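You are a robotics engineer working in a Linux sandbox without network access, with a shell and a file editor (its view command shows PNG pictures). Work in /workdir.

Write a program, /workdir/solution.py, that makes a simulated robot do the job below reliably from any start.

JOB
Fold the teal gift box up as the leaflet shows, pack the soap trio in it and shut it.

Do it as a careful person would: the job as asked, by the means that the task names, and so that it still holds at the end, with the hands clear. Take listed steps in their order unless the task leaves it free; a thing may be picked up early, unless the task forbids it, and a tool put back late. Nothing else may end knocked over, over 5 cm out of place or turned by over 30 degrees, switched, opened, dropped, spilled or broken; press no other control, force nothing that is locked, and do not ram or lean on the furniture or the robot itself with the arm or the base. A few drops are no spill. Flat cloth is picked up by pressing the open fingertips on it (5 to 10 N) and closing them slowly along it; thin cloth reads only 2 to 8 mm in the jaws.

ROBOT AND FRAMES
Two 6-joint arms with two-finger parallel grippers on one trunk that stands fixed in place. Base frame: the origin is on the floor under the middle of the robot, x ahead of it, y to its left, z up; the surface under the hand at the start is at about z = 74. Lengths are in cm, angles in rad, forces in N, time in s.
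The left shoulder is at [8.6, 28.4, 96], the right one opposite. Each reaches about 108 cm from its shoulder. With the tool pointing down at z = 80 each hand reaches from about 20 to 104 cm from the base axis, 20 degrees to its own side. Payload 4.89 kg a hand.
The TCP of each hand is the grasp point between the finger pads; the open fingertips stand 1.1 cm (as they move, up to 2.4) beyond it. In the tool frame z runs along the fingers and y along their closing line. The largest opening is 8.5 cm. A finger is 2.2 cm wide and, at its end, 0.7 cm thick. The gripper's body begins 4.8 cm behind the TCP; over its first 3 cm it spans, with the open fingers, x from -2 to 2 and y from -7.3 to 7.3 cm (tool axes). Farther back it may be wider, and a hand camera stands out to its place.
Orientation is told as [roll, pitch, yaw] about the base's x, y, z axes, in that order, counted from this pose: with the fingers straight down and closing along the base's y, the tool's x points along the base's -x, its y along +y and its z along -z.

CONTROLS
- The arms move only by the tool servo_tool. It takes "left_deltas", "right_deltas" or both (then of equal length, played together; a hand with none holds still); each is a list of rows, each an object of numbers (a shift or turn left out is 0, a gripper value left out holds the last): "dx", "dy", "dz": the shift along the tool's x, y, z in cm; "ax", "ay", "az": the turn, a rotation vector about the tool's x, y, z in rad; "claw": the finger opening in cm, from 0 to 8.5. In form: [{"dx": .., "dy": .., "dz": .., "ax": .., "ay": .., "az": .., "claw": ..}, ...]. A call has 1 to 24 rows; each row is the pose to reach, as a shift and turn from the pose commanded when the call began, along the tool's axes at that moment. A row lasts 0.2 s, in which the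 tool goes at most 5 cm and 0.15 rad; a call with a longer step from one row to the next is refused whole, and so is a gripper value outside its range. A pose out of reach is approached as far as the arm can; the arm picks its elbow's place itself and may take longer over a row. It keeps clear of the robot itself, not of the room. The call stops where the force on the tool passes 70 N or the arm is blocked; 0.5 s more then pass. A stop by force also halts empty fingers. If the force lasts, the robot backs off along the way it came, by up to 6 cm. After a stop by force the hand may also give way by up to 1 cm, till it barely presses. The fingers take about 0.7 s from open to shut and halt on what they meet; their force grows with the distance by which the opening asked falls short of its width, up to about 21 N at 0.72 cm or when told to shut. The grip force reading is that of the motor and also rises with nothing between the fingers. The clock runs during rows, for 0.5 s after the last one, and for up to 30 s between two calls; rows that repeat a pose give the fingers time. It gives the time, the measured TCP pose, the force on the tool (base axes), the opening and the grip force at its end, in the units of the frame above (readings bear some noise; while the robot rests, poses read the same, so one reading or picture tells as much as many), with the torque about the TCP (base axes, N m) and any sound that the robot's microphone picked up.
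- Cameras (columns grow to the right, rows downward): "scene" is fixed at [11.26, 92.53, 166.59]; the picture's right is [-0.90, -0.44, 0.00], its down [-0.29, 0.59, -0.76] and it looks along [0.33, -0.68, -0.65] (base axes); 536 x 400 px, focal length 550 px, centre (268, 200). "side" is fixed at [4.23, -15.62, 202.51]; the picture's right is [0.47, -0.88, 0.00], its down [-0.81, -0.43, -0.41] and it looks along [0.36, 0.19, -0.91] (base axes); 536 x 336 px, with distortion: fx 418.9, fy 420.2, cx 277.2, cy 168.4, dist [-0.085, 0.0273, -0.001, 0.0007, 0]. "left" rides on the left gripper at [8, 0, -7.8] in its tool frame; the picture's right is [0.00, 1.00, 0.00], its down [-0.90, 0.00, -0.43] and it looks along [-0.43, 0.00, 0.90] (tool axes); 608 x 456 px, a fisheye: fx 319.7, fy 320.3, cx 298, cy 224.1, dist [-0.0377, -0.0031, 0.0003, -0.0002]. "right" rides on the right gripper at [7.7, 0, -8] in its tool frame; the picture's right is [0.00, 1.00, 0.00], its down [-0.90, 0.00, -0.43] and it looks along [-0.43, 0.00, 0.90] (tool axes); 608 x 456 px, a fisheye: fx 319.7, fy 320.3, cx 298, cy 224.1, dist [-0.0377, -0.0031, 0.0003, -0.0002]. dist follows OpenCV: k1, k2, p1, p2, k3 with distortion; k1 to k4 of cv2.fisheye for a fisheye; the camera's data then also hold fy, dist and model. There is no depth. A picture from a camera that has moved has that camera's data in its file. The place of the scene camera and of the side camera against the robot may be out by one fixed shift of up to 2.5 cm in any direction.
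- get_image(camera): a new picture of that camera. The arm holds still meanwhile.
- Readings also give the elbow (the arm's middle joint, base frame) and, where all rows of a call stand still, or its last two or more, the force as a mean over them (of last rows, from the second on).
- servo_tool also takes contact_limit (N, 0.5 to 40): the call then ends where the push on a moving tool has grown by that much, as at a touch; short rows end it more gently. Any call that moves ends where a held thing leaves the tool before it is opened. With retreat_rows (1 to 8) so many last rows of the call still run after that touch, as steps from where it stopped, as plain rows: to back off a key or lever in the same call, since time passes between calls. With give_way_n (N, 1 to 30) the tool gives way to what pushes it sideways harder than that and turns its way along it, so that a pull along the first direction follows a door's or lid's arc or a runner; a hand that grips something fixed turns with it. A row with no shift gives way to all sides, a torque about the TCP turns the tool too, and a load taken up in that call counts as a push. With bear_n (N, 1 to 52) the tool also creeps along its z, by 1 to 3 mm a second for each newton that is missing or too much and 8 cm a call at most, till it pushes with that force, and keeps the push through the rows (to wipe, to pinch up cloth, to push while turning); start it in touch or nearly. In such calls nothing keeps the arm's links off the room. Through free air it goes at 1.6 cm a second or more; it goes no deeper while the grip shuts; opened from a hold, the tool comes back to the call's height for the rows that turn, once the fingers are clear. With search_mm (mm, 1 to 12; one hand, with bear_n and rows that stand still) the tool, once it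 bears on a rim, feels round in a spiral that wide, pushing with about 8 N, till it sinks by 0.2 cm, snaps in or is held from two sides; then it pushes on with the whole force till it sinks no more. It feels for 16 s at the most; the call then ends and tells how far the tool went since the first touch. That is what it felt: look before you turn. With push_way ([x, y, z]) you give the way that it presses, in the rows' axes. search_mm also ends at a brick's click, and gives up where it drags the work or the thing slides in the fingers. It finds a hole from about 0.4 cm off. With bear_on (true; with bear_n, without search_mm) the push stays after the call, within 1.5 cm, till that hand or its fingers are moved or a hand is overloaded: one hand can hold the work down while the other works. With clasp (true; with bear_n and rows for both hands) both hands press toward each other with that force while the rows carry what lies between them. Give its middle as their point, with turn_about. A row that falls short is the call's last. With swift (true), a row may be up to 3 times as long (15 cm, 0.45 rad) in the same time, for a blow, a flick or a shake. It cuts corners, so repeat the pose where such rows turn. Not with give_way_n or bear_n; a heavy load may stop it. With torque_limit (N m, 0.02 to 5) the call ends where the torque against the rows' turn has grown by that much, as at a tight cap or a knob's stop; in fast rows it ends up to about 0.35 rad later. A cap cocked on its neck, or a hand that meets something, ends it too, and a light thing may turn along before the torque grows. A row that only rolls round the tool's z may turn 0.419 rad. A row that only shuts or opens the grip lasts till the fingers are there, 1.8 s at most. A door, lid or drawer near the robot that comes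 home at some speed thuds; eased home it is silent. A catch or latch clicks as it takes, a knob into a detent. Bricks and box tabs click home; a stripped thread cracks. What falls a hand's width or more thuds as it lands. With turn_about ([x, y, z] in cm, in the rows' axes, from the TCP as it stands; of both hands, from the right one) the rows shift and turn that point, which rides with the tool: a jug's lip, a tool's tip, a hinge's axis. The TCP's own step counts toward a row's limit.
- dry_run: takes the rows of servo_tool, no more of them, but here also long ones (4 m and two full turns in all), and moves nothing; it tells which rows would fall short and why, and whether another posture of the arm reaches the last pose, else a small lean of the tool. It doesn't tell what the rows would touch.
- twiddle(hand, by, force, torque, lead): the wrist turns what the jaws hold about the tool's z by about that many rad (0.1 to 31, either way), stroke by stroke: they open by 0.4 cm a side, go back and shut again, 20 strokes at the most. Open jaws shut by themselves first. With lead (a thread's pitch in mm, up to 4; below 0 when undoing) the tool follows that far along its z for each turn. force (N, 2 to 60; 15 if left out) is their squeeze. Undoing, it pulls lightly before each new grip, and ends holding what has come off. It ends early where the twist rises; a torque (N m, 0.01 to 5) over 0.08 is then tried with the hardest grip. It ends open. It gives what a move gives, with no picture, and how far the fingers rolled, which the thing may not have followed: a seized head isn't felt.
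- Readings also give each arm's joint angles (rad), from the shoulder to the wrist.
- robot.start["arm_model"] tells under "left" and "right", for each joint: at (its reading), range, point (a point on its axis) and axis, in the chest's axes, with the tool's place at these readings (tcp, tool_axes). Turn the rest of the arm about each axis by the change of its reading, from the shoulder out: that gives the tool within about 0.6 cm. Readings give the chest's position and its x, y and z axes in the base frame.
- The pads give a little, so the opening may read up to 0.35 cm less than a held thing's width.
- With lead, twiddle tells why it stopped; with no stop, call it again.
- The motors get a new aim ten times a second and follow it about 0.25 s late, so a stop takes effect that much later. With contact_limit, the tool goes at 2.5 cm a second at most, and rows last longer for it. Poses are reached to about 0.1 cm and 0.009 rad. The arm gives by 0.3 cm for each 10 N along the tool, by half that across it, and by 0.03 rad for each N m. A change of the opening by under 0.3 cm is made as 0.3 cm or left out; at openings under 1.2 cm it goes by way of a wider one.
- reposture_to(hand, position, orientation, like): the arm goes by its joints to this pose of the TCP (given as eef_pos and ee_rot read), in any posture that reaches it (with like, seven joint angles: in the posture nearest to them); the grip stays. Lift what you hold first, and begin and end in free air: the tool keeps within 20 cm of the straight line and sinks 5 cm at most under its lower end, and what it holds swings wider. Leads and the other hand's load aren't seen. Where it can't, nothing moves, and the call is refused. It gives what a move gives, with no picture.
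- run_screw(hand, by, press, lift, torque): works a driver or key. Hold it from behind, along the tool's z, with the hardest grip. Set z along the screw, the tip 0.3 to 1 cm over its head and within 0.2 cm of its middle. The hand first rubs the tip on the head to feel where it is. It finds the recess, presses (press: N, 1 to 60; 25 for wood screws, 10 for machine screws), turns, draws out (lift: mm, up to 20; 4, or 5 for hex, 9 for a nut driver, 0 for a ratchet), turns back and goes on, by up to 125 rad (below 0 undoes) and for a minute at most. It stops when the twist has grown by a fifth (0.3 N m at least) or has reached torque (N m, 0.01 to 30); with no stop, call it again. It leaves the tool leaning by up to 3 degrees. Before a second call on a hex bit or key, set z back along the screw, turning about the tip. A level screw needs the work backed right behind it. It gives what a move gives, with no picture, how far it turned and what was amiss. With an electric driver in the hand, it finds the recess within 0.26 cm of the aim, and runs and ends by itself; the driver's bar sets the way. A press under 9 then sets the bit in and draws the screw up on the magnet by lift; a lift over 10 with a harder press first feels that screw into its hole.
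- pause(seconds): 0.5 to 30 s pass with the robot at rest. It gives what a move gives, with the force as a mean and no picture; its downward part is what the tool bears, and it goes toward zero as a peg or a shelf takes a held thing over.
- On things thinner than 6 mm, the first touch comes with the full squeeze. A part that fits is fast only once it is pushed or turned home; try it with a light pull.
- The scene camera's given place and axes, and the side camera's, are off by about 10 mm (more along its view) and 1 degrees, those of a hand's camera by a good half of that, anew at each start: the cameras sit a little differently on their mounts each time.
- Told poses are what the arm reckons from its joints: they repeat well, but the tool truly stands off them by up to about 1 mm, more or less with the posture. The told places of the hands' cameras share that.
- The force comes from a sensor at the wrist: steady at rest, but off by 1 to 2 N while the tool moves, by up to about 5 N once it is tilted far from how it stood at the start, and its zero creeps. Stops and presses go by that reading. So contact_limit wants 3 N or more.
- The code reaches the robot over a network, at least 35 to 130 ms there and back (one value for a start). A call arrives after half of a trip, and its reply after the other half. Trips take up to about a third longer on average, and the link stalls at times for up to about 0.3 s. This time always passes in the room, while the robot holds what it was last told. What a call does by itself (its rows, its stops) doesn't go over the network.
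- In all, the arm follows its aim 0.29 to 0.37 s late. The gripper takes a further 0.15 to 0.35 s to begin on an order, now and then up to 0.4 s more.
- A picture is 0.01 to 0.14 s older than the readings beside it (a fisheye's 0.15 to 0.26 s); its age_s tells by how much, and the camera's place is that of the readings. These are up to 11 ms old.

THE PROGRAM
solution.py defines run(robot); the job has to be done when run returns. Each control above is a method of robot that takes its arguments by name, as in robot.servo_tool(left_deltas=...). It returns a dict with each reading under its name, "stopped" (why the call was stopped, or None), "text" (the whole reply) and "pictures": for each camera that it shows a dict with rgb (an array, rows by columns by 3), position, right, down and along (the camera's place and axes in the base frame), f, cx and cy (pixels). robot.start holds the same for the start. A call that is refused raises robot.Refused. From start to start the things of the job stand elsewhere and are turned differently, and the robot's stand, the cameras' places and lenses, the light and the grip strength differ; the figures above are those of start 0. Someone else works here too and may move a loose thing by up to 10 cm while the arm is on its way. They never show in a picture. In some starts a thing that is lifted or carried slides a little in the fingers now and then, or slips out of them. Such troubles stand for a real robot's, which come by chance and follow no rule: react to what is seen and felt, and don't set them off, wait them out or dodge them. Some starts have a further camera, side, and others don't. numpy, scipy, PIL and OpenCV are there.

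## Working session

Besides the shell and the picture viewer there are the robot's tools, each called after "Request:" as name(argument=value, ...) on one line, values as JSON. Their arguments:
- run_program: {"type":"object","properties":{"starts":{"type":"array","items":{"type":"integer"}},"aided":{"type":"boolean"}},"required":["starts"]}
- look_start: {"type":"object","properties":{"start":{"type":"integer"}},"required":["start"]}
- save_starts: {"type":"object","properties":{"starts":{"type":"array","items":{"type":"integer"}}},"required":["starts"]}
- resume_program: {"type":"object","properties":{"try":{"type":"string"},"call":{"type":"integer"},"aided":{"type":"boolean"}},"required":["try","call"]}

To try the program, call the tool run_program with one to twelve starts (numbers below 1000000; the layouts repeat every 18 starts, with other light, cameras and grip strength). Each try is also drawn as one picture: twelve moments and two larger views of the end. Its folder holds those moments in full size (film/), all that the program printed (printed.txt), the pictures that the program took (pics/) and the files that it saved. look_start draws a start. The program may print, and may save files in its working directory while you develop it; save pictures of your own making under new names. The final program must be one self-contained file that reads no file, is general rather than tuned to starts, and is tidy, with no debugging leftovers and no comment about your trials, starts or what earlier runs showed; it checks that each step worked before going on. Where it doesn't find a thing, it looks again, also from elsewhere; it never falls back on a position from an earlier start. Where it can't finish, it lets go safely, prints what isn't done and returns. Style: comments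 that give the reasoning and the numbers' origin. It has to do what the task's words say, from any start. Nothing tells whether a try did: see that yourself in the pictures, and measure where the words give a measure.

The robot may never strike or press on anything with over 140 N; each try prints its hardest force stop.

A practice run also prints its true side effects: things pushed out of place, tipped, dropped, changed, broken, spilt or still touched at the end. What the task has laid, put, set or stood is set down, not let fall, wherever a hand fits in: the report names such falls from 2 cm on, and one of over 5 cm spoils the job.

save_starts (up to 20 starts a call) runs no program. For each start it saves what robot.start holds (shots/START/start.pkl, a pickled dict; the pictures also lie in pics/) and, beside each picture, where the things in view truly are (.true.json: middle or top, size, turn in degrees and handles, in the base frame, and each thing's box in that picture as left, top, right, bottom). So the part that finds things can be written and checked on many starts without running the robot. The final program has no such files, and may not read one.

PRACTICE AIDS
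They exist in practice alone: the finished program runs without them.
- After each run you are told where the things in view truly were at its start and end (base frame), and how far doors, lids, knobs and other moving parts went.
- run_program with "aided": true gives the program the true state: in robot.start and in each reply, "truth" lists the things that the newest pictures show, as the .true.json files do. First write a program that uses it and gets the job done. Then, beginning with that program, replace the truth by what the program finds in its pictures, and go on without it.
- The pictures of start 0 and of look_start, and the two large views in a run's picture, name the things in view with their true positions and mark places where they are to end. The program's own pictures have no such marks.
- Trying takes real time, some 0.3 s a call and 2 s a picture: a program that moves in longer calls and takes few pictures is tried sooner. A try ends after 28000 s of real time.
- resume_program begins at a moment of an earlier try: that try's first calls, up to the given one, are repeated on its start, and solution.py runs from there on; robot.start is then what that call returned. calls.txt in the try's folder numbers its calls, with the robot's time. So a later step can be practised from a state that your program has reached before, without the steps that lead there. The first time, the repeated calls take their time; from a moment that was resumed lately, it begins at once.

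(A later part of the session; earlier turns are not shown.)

```bash
cd /workdir && sed -n 421,900p lib.py
```

```text
        R=D if sv<0 else lean(f(120,80,0),f(45,33,22),f(120,80,0))
        off=1.1*abs(R[:,0]@n)+1.2*abs(R[:,1]@n)+.14
        W.append(tipat(H+r*d+off*n,R)+(ph,))
    return W
def do_ear(g,h,sv,wall):
    s=side_of(h); W=mirror(ways(ear_ways(sv,wall)),s); p,R,_=W[0]
    g.go(h,(p-R[:,2]*9+A(s*2,0,0),R,0),W[0],step=4,turn=.14); tare(g,h)
    g.go(h,*W[1:5],step=1.2); peek(g,'ear 90',h,other(h))
    g.go(h,*W[5:],step=1.2); peek(g,'ear top',h,other(h)); g.wait(3)
    p,R,_=W[-1]; q=p+A(-s*1.5,-sv*2.6,0)
    g.go(h,(q,R),(q-R[:,2]*8,R),(q-R[:,2]*8+A(s*10,0,1),R),step=3); peek(g,'ear rest',h,other(h))
def lead(u,z,w,R=D):
    """right hand, closing along u: the inner finger's pad at u, tips at z"""
    return (A(u+w/2,0,z+tipz(w)),R,w)
def side_ways():
    W=[tipat((14.5,0,9),DS),tipat((11.8,0,9),DS),tipat((11.8,0,9),D),lead(11.8,9,6)]
    W+=[lead(u,z,6) for u,z in ((9.5,9.2),(7.5,8.9),(6,7.6),(5,5.9),(4.9,4.4))]
    W+=[lead(5.1,3.6,4.6),lead(5.4,2.2,4.2),lead(6.2,1.2,3.3),lead(7.4,.9,2.1),lead(8.5,.9,.95)]
    return W
def do_side(g,h):
    s=side_of(h); R=mirror([(Z,DS)],s)[0][1]
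    g.go(h,((s*24,0,14),R,0),step=4,turn=.14)
    e,E=scoop5(g,h,(s*20.35,0),-U*s,11,11.03,R,top=48); peek(g,'scooped',h,other(h))
    for k,w in enumerate(mirror(side_ways(),s)):
        g.go(h,w,step=.8); peek(g,'side %d'%k,h,other(h)); g.show('',[h])
HF=lean(0,42,-100); HB=lean(0,40,-80); HBP=(-3.5,-2); HP=lean(-90,28,-135); H1=lean(-40,26,-70)
def front_ways(v0,e):
    W=[]
    for th,r in ((70,3.2),(90,3.6),(110,4.0),(125,4.2),(135,4.2),(143,4.2),(150,4.2),(155,4.2)):
        c,s=cs(th); W.append((at(A(2.7,v0-r*c-.14*s,.14+r*s-.14*c)+(V*-.6 if th==70 else 0),RF,e),RF,0,th))
    return W
def do_front(g):
    h='right'
    hold_at(g,'left',(0,3),HF,45)
    g.go(h,((10,-13,10),RF,0),step=4,turn=.14)
    e,E=scoop5(g,h,(2.7,-10.93),V,20,5.3,RF)
    W=ways(front_ways(E[1]+5.3,e))
    g.go(h,*W,step=.7); peek(g,'front',h); g.wait(10); peek(g,'held',h)
    g.go(h,*W[::-1][1:],step=1.5); g.go(h,((4,-12,7),),((16,-10,14),)); peek(g,'front rest',h)
    rise(g,'left',8)
def do_tuck(g):
    h='right'; R=D
    hold_at(g,"left",(-3,16),lean(0,45,-75),45)
    g.go(h,((16,22,14),D,0),step=4,turn=.14)
    e,E=scoop5(g,h,(0,26.55),-V,20,4.63,R)
    v0=E[1]-4.63
    g.go(h,(at((0,v0+1.8,3.1),R,e),R),(at((0,v0-1.3,3.1),R,e),R),step=.7); peek(g,'tuck',h); g.wait(3)
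    g.go(h,((0,v0+5,7),R),((12,24,14),R)); peek(g,'tuck rest',h)
    return v0
def backpress(C,th,r=4.3,up=0):
    c,s=cs(th); return (C+A(-3,r*c+.14*s,r*s-.14*c+up)-low(HP),HP,0)
def do_lift(g,v0):
    h='right'
    rise(g,'left',9); hold_at(g,'left',HBP,HB,35)
    P=A(0,v0,3.1)
    g.go(h,(P+9*Z+.4*V,DS,8.5),(P+.4*V,DS),step=3,turn=.14); tare(g,h)
    g.go(h,(P+.2*V,DS,6),(P+.1*V,DS,4),(P,DS,2),(P,DS,0),(P,DS,0),(P,DS,0)); g.show('pinched',[h])
    C=A(0,v0-16.27,.14)
    g.go(h,*[lidpose(C,th) for th in range(5,116,5)],step=1.5); peek(g,'lift',h)
    p,R=g.cmd('left'); g.go('left',(p+A(-1,0,4),R),(p+A(-14,-2,12),R),step=2); peek(g,'free',h)
    g.go2([((-22,4,14),HP,0)],[lidpose(C,th) for th in (120,125,130,135)],step=2); peek(g,'135',h)
    g.look('',('side','left')); log(g.M.T@(A(*g.new['teal gift box']['centre'])-g.O))
    g.go('left',(backpress(C,135)[0]+A(-6,5,8),HP),backpress(C,135,up=1.5)); tare(g,'left')
    g.go('left',backpress(C,133),step=.5); peek(g,'touch','left')
    for th in (140,146,152):
        g.go2([backpress(C,th+(th-138)*.7)],[lidpose(C,th-3,.1)],step=99); peek(g,str(th),'left'); g.show()
    g.wait(10); peek(g,'held','left')
    g.go2([backpress(C,135)],[lidpose(C,135,.1)],step=99)
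    g.go('left',backpress(C,135,up=2),(backpress(C,135)[0]+A(-8,6,9),HP),((-24,4,16),)); peek(g,'left off',h)
    g.go(h,*[lidpose(C,th,.1) for th in range(130,89,-10)],step=3); p,R=g.cmd(h); peek(g,'90',h)
    g.go(h,(p,R,8.5),(p,R,8.5),(p+7*Z,R),(p+7*Z+20*U,R)); peek(g,'let go',h)
HB=lean(0,35,-80); HBP=(-3,-2)
def do_lift(g,v0):
    h='right'
    rise(g,'left',9); hold_at(g,'left',HBP,HB,35)
    P=A(0,v0,3.1)
    g.go(h,(P+9*Z+.4*V,DS,8.5),(P+.4*V,DS),step=3,turn=.14); tare(g,h)
    g.go(h,(P+.2*V,DS,6),(P+.1*V,DS,4),(P,DS,2),(P,DS,0),(P,DS,0),(P,DS,0)); g.show('pinched',[h])
    C=A(0,v0-16.27,.14)
    g.go(h,*[lidpose(C,th) for th in range(5,86,5)],step=1.5); peek(g,'lift',h); g.wait(3)
    g.go(h,*[lidpose(C,th,.1) for th in range(75,44,-10)],step=3); peek(g,'neutral',h)
    rise(g,'left',7); g.go('left',((-15,-2,10),)); side_hold(g,'left',40); peek(g,'side hold',h)
    g.go(h,*[lidpose(C,th) for th in range(50,131,5)],lidpose(C,135,0),step=1.5); peek(g,'135',h)
    rise(g,'left',6); peek(g,'free',h)
    g.go('left',((-18,6,13),HP,0),turn=.14)
    g.look('',('side','left')); log(g.M.T@(A(*g.new['teal gift box']['centre'])-g.O))
    g.go('left',(backpress(C,135)[0]+A(-6,5,8),HP),backpress(C,135,up=1.5)); tare(g,'left')
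    g.go('left',backpress(C,133),step=.5); peek(g,'touch','left')
    for th in (140,146,152):
        g.go2([backpress(C,th+(th-138)*.7)],[lidpose(C,th-3,.1)],step=99); peek(g,str(th),'left'); g.show()
    g.wait(10); peek(g,'held','left')
    g.go2([backpress(C,135)],[lidpose(C,135,.1)],step=99)
    g.go('left',backpress(C,135,up=2),(backpress(C,135)[0]+A(-8,6,9),HP),((-24,4,16),)); peek(g,'left off',h)
    g.go(h,*[lidpose(C,th,.1) for th in range(130,89,-10)],step=3); p,R=g.cmd(h); peek(g,'90',h)
    g.go(h,(p,R,8.5),(p,R,8.5),(p+7*Z,R),(p+7*Z+20*U,R)); peek(g,'let go',h)
def scoop5(g,h,edge,inw,N,L,R,w=0,top=44):
    """R: tool with a vertical side face toward inw"""
    e=R.T@low(R,w); e[0]=1.1*np.sign(R[:,0]@inw); E=A(edge[0],edge[1],0); z=None
    for k in range(3):
        p=at(E-inw*.8,R,e)
        g.go(h,(p+6*Z,R,w),(p+.5*Z,R),(p+.5*Z,R),turn=.14); tare(g,h)
        if z is None:
            g.go(h,(p-.5*Z,R),step=.1,contact_limit=3); z=g.meas(h)[0][2]+.03*net(g,h)[2]*0
        p[2]=z-.12
        g.go(h,(p,R),(p+.7*inw,R),step=.3); p=p+.7*inw
        for i in range(8):
            F=net(g,h); C=-F@inw-.4*max(F[2],0)
            log('   step',((g.meas(h)[0]+R@e-E)@inw).round(2),F.round(1))
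            if C>N-2: break
            p=p+inw*min(.35,max(.06,(N-C)*.025)); g.go(h,(p,R))
        q=g.meas(h)[0]; p[2]=z
        g.go(h,*[(p+L*(inw*(1-cs(a)[0])+Z*cs(a)[1])+inw*min(.1,.008*a),R) for a in range(4,top+1,4)],step=.5)
        log('  scooped',(g.meas(h)[0]-q).round(2),net(g,h).round(1),'z',round(z+(R@e)[2],2))
        if -net(g,h)@inw>2: return e,q+R@e
        g.go(h,(g.cmd(h)[0]+2*Z,R)); N+=3
    raise RuntimeError('scoop')
def ear_ways(sv,top=160):
    W=[]; z=1.6; H=A(8.99,sv*5.7,z)
    for ph in (-50,-20,10,40,70,100,130,top):
        c,s=cs(ph); r=np.interp(ph,(0,60,120),(3.9,3.6,3.4)); d=A(c,-sv*s,0); n=A(s,sv*c,0)
        f=lambda *v:np.interp(ph,(0,90,170),v)
        R=D if sv<0 else lean(f(120,75,0),f(42,35,25),f(120,75,0))
        off=1.1*abs(R[:,0]@n)+1.2*abs(R[:,1]@n)+.14
        W.append(tipat(H+r*d+off*n,R)+(ph,))
    return W
def do_ear(g,h,sv):
    s=side_of(h); W=mirror(ways(ear_ways(sv)),s); p,R,_=W[0]
    g.go(h,(p-R[:,2]*9+A(s*2,sv*2,0),R,0),(p+A(0,sv*.7,0),R),step=4,turn=.14); tare(g,h)
    g.go(h,*W,step=1.2); peek(g,'ear top',h,other(h)); g.wait(3)
    p,R,_=W[-1]; q=p+A(-s*1.5,-sv*2.2,0)
    g.go(h,(q,R),(q-R[:,2]*8,R),(q-R[:,2]*8+A(s*13,0,1),R),step=3); peek(g,'ear rest',h,other(h))
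def nudge(g,h='right'):
    P=A(3,-5.77-1.1-4.2/math.tan(math.radians(89)),4.2)
    g.go(h,tipat(P+A(0,-3,6),D),tipat(P-3*V,D),turn=.14); g.go(h,tipat(P,D),step=.6); g.go(h,tipat(P-2*V,D),tipat(P+A(14,-2,6),D))
    R=lean(135,40,135); P=A(6,5.79+11/math.tan(math.radians(88)),11); e=tip_pts()[np.argmin(tip_pts()@R.T@V)]
    g.go(h,(at(P+A(13,5,2),R,e),R),(at(P+5*V,R,e),R),turn=.14); g.go(h,(at(P,R,e),R),step=.8); g.go(h,(at(P+3*V,R,e),R),(at(P+A(14,3,2),R,e),R))
    peek(g,'nudged',h,other(h))
def lead(u,z,w,R=D):
    return (A(u+w/2,-1.2,z+tipz(w)),R,w)
def side_ways():
    W=[tipat((14.5,-1.2,9),DS),tipat((13,-1.2,9.2),D),lead(13,9.2,6)]
    W+=[lead(u,z,6) for u,z in ((9.5,9.4),(7.5,9),(6,7.6),(5,5.9),(4.9,4.4))]
    W+=[lead(5.1,3.6,4.6),lead(5.4,2.2,4.2),lead(6.2,1.2,3.3),lead(7.4,.9,2.1),lead(8.5,.9,.95)]
    return W
def do_side(g,h,cam=None):
    s=side_of(h); R=mirror([(Z,DS)],s)[0][1]; cam=cam or other(h)
    g.go(h,((s*24,0,14),R,0),step=4,turn=.14)
    e,E=scoop5(g,h,(s*20.35,0),-U*s,10,11.03,R,top=48); peek(g,'scooped',h,cam)
    for k,w in enumerate(mirror(side_ways(),s)):
        g.go(h,w,step=.8); peek(g,'side %d w=%s %s'%(k,g.r[h+'_width'],[l for l in g.r['text'].split('\n') if 'sound' in l or 'click' in l]),h,cam)
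def side_ways():
    f=lambda u,z,R=DS:tipat((u+1.1,-1.2,z),R)
    W=[f(17.2,3.3),f(15.3,5.6),f(13,7.4),f(11.2,8.5),f(11.4,8.5,D),lead(12.5,8.6,6)]
    W+=[lead(u,z,6) for u,z in ((9.5,9),(7.5,8.7),(6,7.5),(5,5.9),(4.9,4.4))]
    W+=[lead(5.1,3.6,4.6),lead(5.4,2.2,4.2),lead(6.2,1.2,3.3),lead(7.4,.9,2.1),lead(8.5,.9,.95)]
    return W
def do_side(g,h,cam=None):
    s=side_of(h); R=mirror([(Z,DS)],s)[0][1]; cam=cam or other(h)
    g.go(h,((s*24,0,14),R,0),step=4,turn=.14)
    e,E=scoop5(g,h,(s*20.42,-.3),-U*s,14,5.4,R); peek(g,'scooped',h,cam)
    for k,w in enumerate(mirror(side_ways(),s)):
        g.go(h,w,step=.8); peek(g,'side %d w=%s %s'%(k,g.r[h+'_width'],[l for l in g.r['text'].split('\n') if 'sound' in l or 'click' in l]),h,cam)
def side_ways():
    f=lambda u,z,R=DS:tipat((u+1.1,-1.2,z),R)
    W=[f(17.2,3.3),f(15.3,5.6),f(13,7.2),f(13,7.2,D),lead(14.2,7,6)]
    W+=[lead(u,z,6) for u,z in ((11.5,6.6),(10,6.3),(9.2,5.7),(8.7,4.9),(8,4.9),(7,5),(5.3,4.6))]
    W+=[lead(5.1,3.6,4.6),lead(5.4,2.2,4.2),lead(6.2,1.2,3.3),lead(7.4,.9,2.1),lead(8.2,.9,1.3),lead(8.7,.9,.6)]
    return W
def heard(g): return [l for l in g.r['text'].split('\n') if l.startswith('heard')] or ''
def pinch_hold(g,h,n=30):
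    s=side_of(h); f=lambda z,w,c=None:(A(s*8.975,-1.2,z+tipz(w)),D,w if c is None else c)
    g.go(h,f(9,3),f(1,3),step=3,turn=.14); tare(g,h)
    g.go(h,f(1,1,0),f(1,1,0),f(1,1,0)); g.show('pinch',[h])
    bear(g,h,[f(.6,1,0)]*6,n,-Z); g.show('pinch hold',[h])
def side_ways():
    f=lambda u,z,R=DS:tipat((u+1.1,-1.2,z),R)
    W=[f(17.2,3.3),f(15.3,5.6),f(13,7.2),f(13,7.2,D)]
    W+=[lead(u,z,0) for u,z in ((11,7.3),(9.5,7.4),(7.5,7.2),(6.4,6.7),(5.8,6.4))]
    W+=[lead(5.6,6.4,2.5),lead(5.3,6.3,5),lead(5.1,5.2,5),lead(5.1,4.2,4.8)]
    W+=[lead(5.3,3,4.4),lead(5.9,2,3.7),lead(6.8,1.6,2.7),lead(7.8,1.6,1.7),lead(8.5,1.6,.95)[:2]+(0,)]
    W+=[lead(8.5,z,.95)[:2]+(0,) for z in (1.1,.6,.1)]
    return W
def do_side(g,h,cam=None):
    s=side_of(h); R=mirror([(Z,DS)],s)[0][1]; cam=cam or other(h)
    g.go(h,((s*24,0,14),R,0),step=4,turn=.14)
    e,E=scoop5(g,h,(s*20.42,-.3),-U*s,14,5.4,R); peek(g,'scooped',h,cam)
    for k,w in enumerate(mirror(side_ways(),s)):
        g.go(h,w,step=.8); peek(g,'side %d w=%s %s'%(k,g.r[h+'_width'],heard(g)),h,cam)
def side_ways():
    f=lambda u,z,R=DS:tipat((u+1.1,-1.2,z),R)
    W=[f(17.2,3.3),f(15.3,5.6),f(13,7.2),f(13,7,D)]
    W+=[lead(u,z,0) for u,z in ((11,6.7),(10.2,6.3),(9.7,6.0),(9.3,5.8),(8.9,5.5),(8.8,5.2),(8,5.6),(6.8,5.8),(5.8,6.2))]
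    W+=[lead(5.3,6.3,5),lead(5.1,4.2,4.8)]
    W+=[lead(5.3,3,4.4),lead(5.9,2,3.7),lead(6.8,1.6,2.7),lead(7.8,1.6,1.7),lead(8.5,1.6,.95)[:2]+(0,)]
    return W
def side_ways():
    f=lambda u,z,R=DS:tipat((u+1.1,-2,z),R)
    W=[f(17.2,3.3),f(15.3,5.6),f(13,7.2),f(8,7.5),f(15.5,7.5),f(15.5,3.8),f(13.3,4),f(12.1,4.8),f(10.8,5.4),f(9.6,5.75),f(9.1,5.75),f(8.6,5.75),f(8,5.7),f(7,5.7),f(5.4,5.9)]
    W+=[lead(6.2,6.1,0),lead(5.3,6.3,5.5),lead(5.1,4.2,5.3)]
    W+=[lead(5.3,3,4.4),lead(5.9,2,3.7),lead(6.8,1.6,2.7),lead(7.8,1.6,1.7),lead(8.5,1.6,.95)[:2]+(0,),lead(8.5,.8,.95)[:2]+(0,)]
    return W
def side_ways():
    f=lambda u,z,R=DS:tipat((u+1.1,-2,z),R)
    def arc(t,a=5.84,b=1.4):
        c,s=cs(t); return f(9.32+a*c-b*s,.14+a*s+b*c)
    W=[f(17.2,2.6),f(16,1.6),f(15.1,1.5)]+[arc(t) for t in (12,25,40,55,70,80,90)]
    W+=[f(7.6,5.6),f(7.3,5.3),f(7.1,5.0),f(7,5.5),f(6.2,5),f(5.8,3.5),f(5.8,8),f(13,9)]
    W+=[lead(10.5,9,5),lead(9.8,6.5,5),lead(9,4.6,5),lead(7.8,4.4,4),lead(6.2,4.2,3.4),lead(6.2,2.6,3.4),lead(6.8,1.6,2.7),lead(7.8,1.3,1.7),lead(8.35,1.3,1.15),lead(8.35,.6,1.15)]
    return W
def do_side(g,h,cam=None):
    s=side_of(h); R=mirror([(Z,DS)],s)[0][1]; cam=cam or other(h)
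    g.go(h,((s*24,0,14),R,0),step=4,turn=.14)
    e,E=scoop5(g,h,(s*20.42,-.3),-U*s,14,5.4,R); peek(g,'scooped',h,cam)
    for k,w in enumerate(mirror(side_ways(),s)):
        g.go(h,w,step=.8); peek(g,'side %d w=%s %s'%(k,g.r[h+'_width'],heard(g)),h,cam)
        if np.linalg.norm(net(g,h))>35: break
def side_ways():
    f=lambda u,z,R=DS:tipat((u+1.1,-1.5,z),R)
    def arc(t,a=5.84,b=1.4):
        c,s=cs(t); return f(9.32+a*c-b*s,.14+a*s+b*c)
    W=[f(17.2,2.6),f(16,1.8),f(15.3,1.8)]+[arc(t) for t in (12,25,40,55,70,80,90)]
    W+=[f(7.6,5.6),f(7.3,5.3),f(7.2,5.0),f(6.9,5.5),f(6.1,5),f(5.8,3.5),f(5.9,2.5),f(6.15,1.9),f(6.35,1.6),f(6.35,1.2),f(6.35,.8),f(6.35,.4)]
    return W
def side_ways():
    f=lambda u,z,R=DS:tipat((u+1.1,-1.5,z),R)
    def arc(t,a=5.6,b=2.0):
        c,s=cs(t); return f(9.32+a*c-b*s,.14+a*s+b*c)
    W=[f(17.2,2.6),f(14.9,2.2)]+[arc(t) for t in (20,40,60,85)]
    W+=[f(12,7),f(17,7),f(17,2),f(14,2.2),f(12.7,3.2),f(11.4,4.2),f(9.8,4.7),f(9.75,6.2)]
    W+=[f(9,6.25),f(8.5,6),f(8.1,5.6),f(7.9,5.1),f(7.5,5.6),f(6.1,5),f(5.8,3.5),f(5.9,2.5),f(6.15,1.9),f(6.35,1.6),f(6.35,1.2),f(6.35,.8),f(6.35,.4)]
    return W
def side_ways():
    f=lambda u,z,R=DS:tipat((u+1.1,-1.5,z),R)
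    W=[f(17.2,3.6),f(15.3,5.9),f(13,7.7),f(10,8.6),f(7.5,8.3),f(5.6,7)]
    W+=[f(10,10),f(18,8),f(18,2.2),f(14,2.4),f(12.7,3.2),f(11.4,4.2),f(9.8,4.7),f(9.75,6.2)]
    W+=[f(9,6.25),f(8.5,6),f(8.1,5.6),f(7.9,5.1),f(7.5,5.6),f(6.1,5),f(5.8,3.5),f(5.9,2.5),f(6.15,1.9),f(6.35,1.6),f(6.35,1.2),f(6.35,.8),f(6.35,.4)]
    return W
def side_ways():
    f=lambda u,z,R=DS:tipat((u+1.1,-1.5,z),R); t=lambda u,z:f(u-2.2,z)
    W=[f(17.2,3.6),f(15.3,5.9),f(13,7.7),f(10,8.6),f(7.5,8.3),f(5.6,6.4)]
    W+=[f(10,10),f(18,8),f(18,2.2),f(14,2.4),f(11.4,4.2),f(9.8,4.7),f(9.75,6.2)]
    W+=[f(9,6.25),f(8.5,6),f(8.1,5.6),f(7.9,5.2),f(7.5,5.6),f(6.1,5),t(7.6,3.6),t(6.9,2.1),t(7.8,2.1),t(8.3,2.2),t(8.55,2.25),t(8.55,1.7),t(8.55,1.2),t(8.55,.8),t(8.55,.4)]
    return W
def side_ways():
    f=lambda u,z,R=DS:tipat((u+1.1,-1.5,z),R); t=lambda u,z:f(u-2.2,z)
    W=[f(17.2,3.6),f(15.3,5.9),f(13,7.7),f(10,8.4),f(7.5,8),f(5.6,6.9),t(6.4,6.1),t(6,4.4),t(6.3,2.9),t(6.9,1.7)]
    W+=[t(7.8,2),t(8.3,2.2),t(8.7,2.4),t(8.7,1.9),t(8.7,1.4),t(8.7,.9),t(8.7,.4)]
    return W
def do_side(g,h,cam='side',dbg=True):
    s=side_of(h); R=mirror([(Z,DS)],s)[0][1]
    f=lambda u,z:tipat((s*(u+1.1),-1.5,z),R); t=lambda u,z:f(u-2.2,z)
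    clicks=[]
    def run(tag,*W,step=.8):
        for k,w in enumerate(W if dbg else [W]):
            g.go(h,*([w] if dbg else w),step=step); c=heard(g); clicks.extend(c)
            peek(g,'%s %d %s'%(tag,k,c),h,cam)
            if np.linalg.norm(net(g,h))>45: raise RuntimeError('force')
    def close():
        run('close',t(6,4.4),t(6.3,2.9),t(6.9,1.7),t(7.8,2),t(8.4,2.3),t(8.9,2.5),t(8.95,1.6),t(8.95,.8))
        g.go(h,t(7.8,1.2),t(7.2,3),t(7,8),f(10,10),step=2); peek(g,'off',h,cam)
    g.go(h,((s*24,0,14),R,0),step=4,turn=.14)
    e,E=scoop5(g,h,(s*20.42,-.3),-U*s,14,5.4,R); peek(g,'scooped',h,cam)
    run('raise',f(17.2,3.6),f(15.3,5.9),f(13,7.7),f(10,8.4),f(7.5,8),f(5.6,6.9),t(6.4,6.1))
    close()
    for k in range(3):
        g.go(h,f(17,9),f(17,2.2),f(14,2.4),f(11.4,4.2),f(9.8,4.7),f(9.75,5.9),step=1.5); peek(g,'up',h,cam)
        run('ridge',f(9.2,6),f(8.6,5.8),f(8.1,5.4),f(7.9,5.0))
        if any('click' in c for c in clicks):
            run('press',f(7.9,4.6)); g.go(h,f(7.9,9)); return
        g.wait(3); run('over',f(7.3,5.6),f(5.9,5.4),t(6.6,4.8)); close()
def jaws(s,u,z,w,t=0,c=None,v=-1.2):
    """tool closing along u, the middle between the tips at (u,z), leaning inward by t"""
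    R=tilt(D,v=-s*t); return (A(s*u,v,z)-R[:,2]*tipz(w),R,w if c is None else c)
def do_side(g,h,cam='side',dbg=True):
    s=side_of(h); R=mirror([(Z,DS)],s)[0][1]
    f=lambda u,z:tipat((s*(u+1.1),-1.5,z),R); j=lambda *a,**k:jaws(s,*a,**k)
    def run(tag,*W,step=.8):
        for k,w in enumerate(W if dbg else [W]):
            g.go(h,*([w] if dbg else w),step=step); c=heard(g)
            peek(g,'%s %d w=%s %s'%(tag,k,g.r[h+'_width'],c),h,cam)
            if np.linalg.norm(net(g,h))>45: raise RuntimeError('force')
    g.go(h,((s*24,0,14),R,0),step=4,turn=.14)
    e,E=scoop5(g,h,(s*20.42,-.3),-U*s,14,5.4,R); peek(g,'scooped',h,cam)
    g.go(h,f(17.2,3.6),f(15.3,5.9),f(13,7.7),f(10,8.4),f(7.5,8),step=1); peek(g,'raised',h,cam)
    g.go(h,f(12,10),f(14,13),j(13.3,12.5,7),step=2,turn=.14); tare(g,h); peek(g,'above',h,cam)
    arc=lambda o,w=2:j(9.32+4.3*cs(o)[0]-.14*cs(o)[1]+w/2,.2+4.3*cs(o)[1]+.14*cs(o)[0],w)
    run('die',j(13.3,5.5,7),j(13.2,5,2),arc(50),arc(35),arc(20),arc(8),arc(0),j(14.62,.36,1.2),j(14.62,.36,.3,c=0),j(14.5,.45,.3,8,0),j(14.4,.55,.3,15,0))
    g.wait(5); peek(g,'held',h,cam)
    up=lambda o,t:j(9.32+5.3*cs(o)[0]-.1,.5+5.3*cs(o)[1],.3,t,0)
    run("up",up(20,20),up(40,20),up(52,20))
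    p,R2=g.cmd(h); g.go(h,(p,R2,4),(p,R2,4),(p,R2,4),(p-3*R2[:,2],R2),j(13,13,4)); peek(g,'free',h,cam)
def do_side(g,h,cam='side',dbg=True):
    s=side_of(h); R=mirror([(Z,DS)],s)[0][1]; o=other(h)
    f=lambda u,z:tipat((s*(u+1.1),-1.5,z),R); j=lambda *a,**k:jaws(s,*a,**k); ld=lambda u,z,w,c=None:j(u+w/2,z,w,0,c)
    def run(tag,*W,step=.8):
        for k,w in enumerate(W if dbg else [W]):
            g.go(h,*([w] if dbg else w),step=step); c=heard(g)
            peek(g,'%s %d w=%s %s hold %.2f'%(tag,k,g.r[h+'_width'],c,g.meas(o)[0][0]),h,cam)
            if np.linalg.norm(net(g,h))>45: raise RuntimeError('force')
    g.go(h,((s*24,0,14),R,0),step=4,turn=.14)
    e,E=scoop5(g,h,(s*20.42,-.3),-U*s,14,5.4,R); peek(g,'scooped',h,cam)
    g.go(h,f(17.2,3.6),f(15.3,5.9),f(13,7.7),f(10,8.4),f(7.5,8),step=1); peek(g,'raised',h,cam)
    g.go(h,f(12,10),f(14,13),j(13.8,12.5,7),step=2,turn=.14); tare(g,h); peek(g,'above',h,cam)
    arc=lambda o,w=2:j(9.32+4.3*cs(o)[0]-.14*cs(o)[1]+w/2,.2+4.3*cs(o)[1]+.14*cs(o)[0],w)
    g.go(h,j(13.8,5.5,7),j(13.4,5,2),arc(50),arc(35),arc(20),arc(8),step=1)
    run('die',j(14.9,.95,1.2),j(15.15,.95,.3,c=0),j(14.6,1,.3,5,0),j(14.3,1.05,.3,10,0),j(14,1.1,.3,10,0),j(13.7,1.1,.3,10,0))
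    g.wait(5); peek(g,'held',h,cam)
    up=lambda o,t:j(9.32+5.3*cs(o)[0]-.4,1.1+5.3*cs(o)[1],.3,t,0)
    run("up",up(15,15),up(30,15))
    p,R2=g.cmd(h); g.go(h,(p,R2,4),(p,R2,4),(p,R2,4),(p-3*R2[:,2],R2),j(14,10,4),j(17,10,0)); peek(g,'free',h,cam)
    run('over',ld(16,6,0),ld(13,6.8,0),ld(10,7.3,0),ld(7.5,7.1,0),ld(6,6.5,0),ld(5.3,6.3,5),ld(5.1,5.2,5),ld(5.1,4.2,4.8),ld(5.3,3,4.4),ld(5.9,2,3.7),ld(6.8,1.6,2.7),ld(7.8,1.6,1.7),ld(8.5,1.6,.95,0))
    p,R2=g.cmd(h); g.go(h,(p,R2,3),(p,R2,3),(p,R2,3),(p+6*Z,R2),j(8.8,7.5,0)); peek(g,'free',h,cam)
    run('press',*[j(8.8,z,0) for z in (5.8,5.5,5.2,4.9)]); g.go(h,j(8.8,9,0)); peek(g,'done',h,cam)
def do_side(g,h,cam='side',dbg=True):
    s=side_of(h); R=mirror([(Z,DS)],s)[0][1]; o=other(h); du=0
    f=lambda u,z:tipat((s*(u+du+1.1),-1.5,z),R); j=lambda u,*a,**k:jaws(s,u+du,*a,**k)
    out=lambda u,z,w,t=0,c=None:j(u-w/2*cs(t)[0],z+w/2*cs(t)[1],w,-t,c)
    def run(tag,*W,step=.8):
        for k,w in enumerate(W if dbg else [W]):
            g.go(h,*([w] if dbg else w),step=step); c=heard(g)
            peek(g,'%s %d w=%s %s hold %.2f'%(tag,k,g.r[h+'_width'],c,g.meas(o)[0][0]),h,cam)
            if np.linalg.norm(net(g,h))>45: raise RuntimeError('force')
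    g.go(h,((s*24,0,14),R,0),step=4,turn=.14)
    e,E=scoop5(g,h,(s*20.42,-.3),-U*s,14,5.4,R); du=s*E[0]-20.42+.15; peek(g,'scooped du=%.2f'%du,h,cam)
    g.go(h,f(17.2,3.6),f(15.3,5.9),f(13,7.7),f(10,8.4),f(7.5,8),step=1); peek(g,'raised',h,cam)
    g.go(h,f(12,10),f(14,13),j(13.8,12.5,7),step=2,turn=.14); tare(g,h)
    arc=lambda o,w=2.2:j(9.32+4.1*cs(o)[0]-.14*cs(o)[1]+w/2,.2+4.1*cs(o)[1]+.14*cs(o)[0],w)
    g.go(h,j(13.8,5.5,7),j(13.4,5,2.2),arc(50),arc(35),arc(20),arc(8),out(15.5,.15,2.2),step=1); peek(g,'down w=%s'%g.r[h+'_width'],h,cam)
    run('die',out(14.95,.1,2.2),out(14.85,.33,2.2,-6),out(14.6,.58,2.2,-13),j(13.85,.4,.3,13,0),j(13.85,.4,.3,13,0),step=.15)
    g.wait(5); peek(g,'held',h,cam)
    up=lambda o,t:j(9.32+5.3*cs(o)[0]-.1,.6+5.3*cs(o)[1],.3,t,0)
    g.go(h,up(15,15),up(30,15),step=1)
    p,R2=g.cmd(h); g.go(h,(p,R2,4),(p,R2,4),(p,R2,4),(p-3*R2[:,2],R2),j(14,10.5,4),j(21,10,5,-20),out(22,3,5,35),turn=.14); tare(g,h); peek(g,'free',h,cam)
    run('over',out(16,3.2,5,35),out(13,3.5,5,35),out(11,3.7,5,35),out(9.5,3.8,5,35),out(9.5,3.8,4.7,17),out(9.5,3.6,4.4),out(9.5,2,3.6),out(9.5,1.6,2.7),out(9.5,1.6,1.7),out(9.5,1.6,.95,0,0))
    p,R2=g.cmd(h); g.go(h,(p,R2,3),(p,R2,3),(p,R2,3),(p+6*Z,R2),j(8.8,7.5,0)); peek(g,'free',h,cam)
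    run('press',*[j(8.8,z,0) for z in (5.8,5.5,5.2,4.9)]); g.go(h,j(8.8,9,0)); peek(g,'done',h,cam)
LH=A(0,5.65,5.44)
def lidpt(ph,u,a,d=0):
    c,s=cs(ph); return LH+A(u,-a*s-d*c,a*c-d*s)
def twist(ph,th,w=0,u=5.4,r=3.3,c=None):
    R=tilt(DS,v=90,u=ph+th); co,si=cs(th)
    return (lidpt(ph,u,10.97+r*co,r*si)-R[:,2]*tipz(w),R,w if c is None else c)
def wing_ways(ph):
    R=tilt(lean(0,70,90),u=ph)
    return [tipat(lidpt(ph,u,5.6,d),R) for u,d in ((16,-4),(11.6,-3.5),(11.6,-1),(10.9,2),(8.3,3.8),(5.9,3.5),(5.1,2),(5,.2))]
def vdie(ph,th,b=2.8,r=2.8,extra=0,dw=0):
    B=lidpt(ph,0,10.97-b,-.14); F=lidpt(ph,0,10.97+r*cs(th)[0]+.14*cs(th)[1],r*cs(th)[1]-.14*cs(th)[0])
    y=B-F; w=np.linalg.norm(y)+dw; t=math.degrees(math.atan2(y[2],y[1]))+extra; R=tilt(DS,u=t)
    return (B-rv(U,t)@V*w/2-R[:,2]*tipz(w),R,w)
def twist(ph,th,w=0,lam=45,u=6,r=2,c=None):
    R=tilt(DS,v=lam,u=ph+th); co,si=cs(th)
    return (lidpt(ph,u,10.97+r*co,r*si)-R[:,2]*tipz(w),R,w if c is None else c)
def twist(ph,th,w=0,u=2,r=1.2,c=None):
    R=tilt(DS,u=ph+th); co,si=cs(th)
    return (lidpt(ph,u,10.97+r*co,r*si)-R[:,2]*tipz(w),R,w if c is None else c)
def wing_ways(ph):
    R=tilt(lean(0,60,90),u=ph)
    return [tipat(lidpt(ph,u,5.3,d),R) for u,d in ((16,-4),(11.4,-3.5),(11.4,-1),(10.9,2),(8.3,3.8),(5.9,3.5),(5.1,2),(5,.2))]
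def wall_hold(g,h,n=20,v=-3.2,z=3.3):
    s=side_of(h); j=lambda z,w,c=None:jaws(s,8.975,z,w,0,c,v)
    g.go(h,jaws(s,15,14,3,v=v-2),j(9,3),j(z,3),step=4,turn=.14); tare(g,h)
    g.go(h,*[j(z,1,0)]*4); g.show('pinch',[h])
    bear(g,h,[j(z-.3,1,0)]*5,n,-Z); g.show('pinch hold',[h])
def wall_leave(g,h):
    p,R=g.meas(h); s=side_of(h)
    g.go(h,(p,R),(p,R),(p,R,3),(p,R,3),(p,R,3),(A(p[0],p[1],10),R),(A(s*20,-5,18),R),step=3); tare(g,h)
def lid_back(g,h,ph=-45):
    s=side_of(h); f=lambda ph,d=0:tipat(lidpt(ph,s*5,12.5,.14)-V*(1.2+d),D)
    g.go(h,(A(s*9,-1,20),D,0),f(0,2),step=4); g.go(h,*[f(a) for a in np.linspace(0,ph,6)],step=1.5); peek(g,'lid back',h); g.wait(3)
    g.go(h,f(ph/2,1),f(ph/2,4),(A(s*22,0,22),D),step=3); peek(g,'lid rest',h)
def pack(g):
    h='right'; t=g.T['soap trio']; O,M=g.O,g.M; y=(t['yaw']+180)%180-180
    setframe(g,(*t['centre'][:2],74),y)
    g.go(h,((0,0,14),DS,8.5),((0,0,3),DS),step=4,turn=.14); tare(g,h)
    g.go(h,((0,0,3),DS,0)); g.show('soap',[h]); g.go(h,((0,0,4.5),DS),step=1)
    g.O,g.M=O,M
    g.go(h,((20,-.6,4.5),DS),((18,-.6,9.7),DS),((0,-.6,9.7),DS),((0,-.4,3.8),DS),step=2); peek(g,'in',h)
    g.go(h,((0,-.4,2.8),DS),step=.15,contact_limit=4); p=g.meas(h)[0]; peek(g,'down',h)
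    g.go(h,*[(p,DS,6.3)]*4,(p+8*Z,DS),(A(12,-3,20),DS),step=2); peek(g,'packed',h)
def do_twist(g,h,ph):
    p,R,_=twist(ph,0,7)
    g.go(h,(p-R[:,2]*7,R,7),twist(ph,0,7),step=3,turn=.14); tare(g,h)
    g.go(h,twist(ph,0,3),*[twist(ph,0)]*4); peek(g,'gripped w=%s'%g.r[h+'_width'],h)
    for seg in (((ph,0),(-45,40)),((-45,40),(-48,80)),((-48,80),(-48,120))):
        g.go(h,*[twist(*x) for x in np.linspace(*seg,7)[1:]],step=1.5); peek(g,'twist w=%s'%g.r[h+'_width'],h)
    g.wait(5)
    g.go(h,*[twist(*x) for x in np.linspace((-48,120),(-10,80),7)[1:]],twist(12,62),step=1.5); peek(g,'up',h)
    g.go(h,twist(-5,70),*[twist(-5,70,5)]*3); p,R=g.cmd(h); g.go(h,(p-R[:,2]*7,R),(A(16,0,26),DS),(A(22,0,22),D,0),step=3,turn=.14); peek(g,'twisted',h)
def do_wing(g,h,ph):
    W=mirror(wing_ways(ph),side_of(h)); p,R,_=W[0]
    g.go(h,(p-R[:,2]*6+4*Z,R,0),W[0],W[1],step=4,turn=.14); tare(g,h)
    g.go(h,*W[2:5],step=1.2); peek(g,'wing 90',h); g.go(h,*W[5:],step=1.2); peek(g,'wing top',h); g.wait(5); peek(g,'held',h)
    p=W[-1][0]; n=lidpt(ph,0,0,1)-LH
    g.go(h,(p+n*5.5,R),(p+n*6.5,R),(p+n*6.5-R[:,2]*10,R),(A(side_of(h)*24,-3,22),D),step=3,turn=.14); peek(g,'wing rest',h)
def vdie(ph,th,b=2.8,r=2.8,extra=0,dw=0,about='B',off=0):
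    B=lidpt(ph,0,10.97-b,-.14); F=lidpt(ph,0,10.97+r*cs(th)[0]+.14*cs(th)[1],r*cs(th)[1]-.14*cs(th)[0])
    y=B-F; w=np.linalg.norm(y)+dw; t=math.degrees(math.atan2(y[2],y[1]))+extra; R=tilt(DS,u=t); y=rv(U,t)@V
    return ((B-y*w/2 if about=='B' else F+y*w/2)-R[:,2]*tipz(w)+off,R,w)
def do_shut(g,h,ph):
    def run(tag,*W,step=1):
        for k,w in enumerate(W):
            g.go(h,w,step=step); peek(g,'%s %d w=%s'%(tag,k,g.r[h+'_width']),h)
            log('      box',(g.M.T@(A(*g.T['teal gift box']['centre'])-g.O)).round(1),g.T['teal gift box']['tilt'])
    p,R,w=vdie(ph,60,extra=20,about='F')
    g.go(h,(p+A(8,0,8),DS,w),(p+A(0,2,5),R),(p+A(0,.7,2),R),step=4,turn=.14); tare(g,h)
    k=-.15*Z
    run('fold',vdie(ph,60,extra=20,about='F'),vdie(0,85,extra=8,about='F',off=k),vdie(3,100,off=k),vdie(6,112,off=k))
    run('carry',*[vdie(a,112,off=k) for a in (15,25,35,45,53,60,66,72)])
    run('press',vdie(75,105,extra=-20,dw=.6),vdie(78,105,extra=-40,dw=2),*[vdie(a,105,extra=37.5-a,dw=2) for a in (82,86,89,91,93)])
    g.wait(2); p,R=g.cmd(h); run('off',(p+.5*Z,R),(p+2*Z,R),(p+8*Z,R))
```

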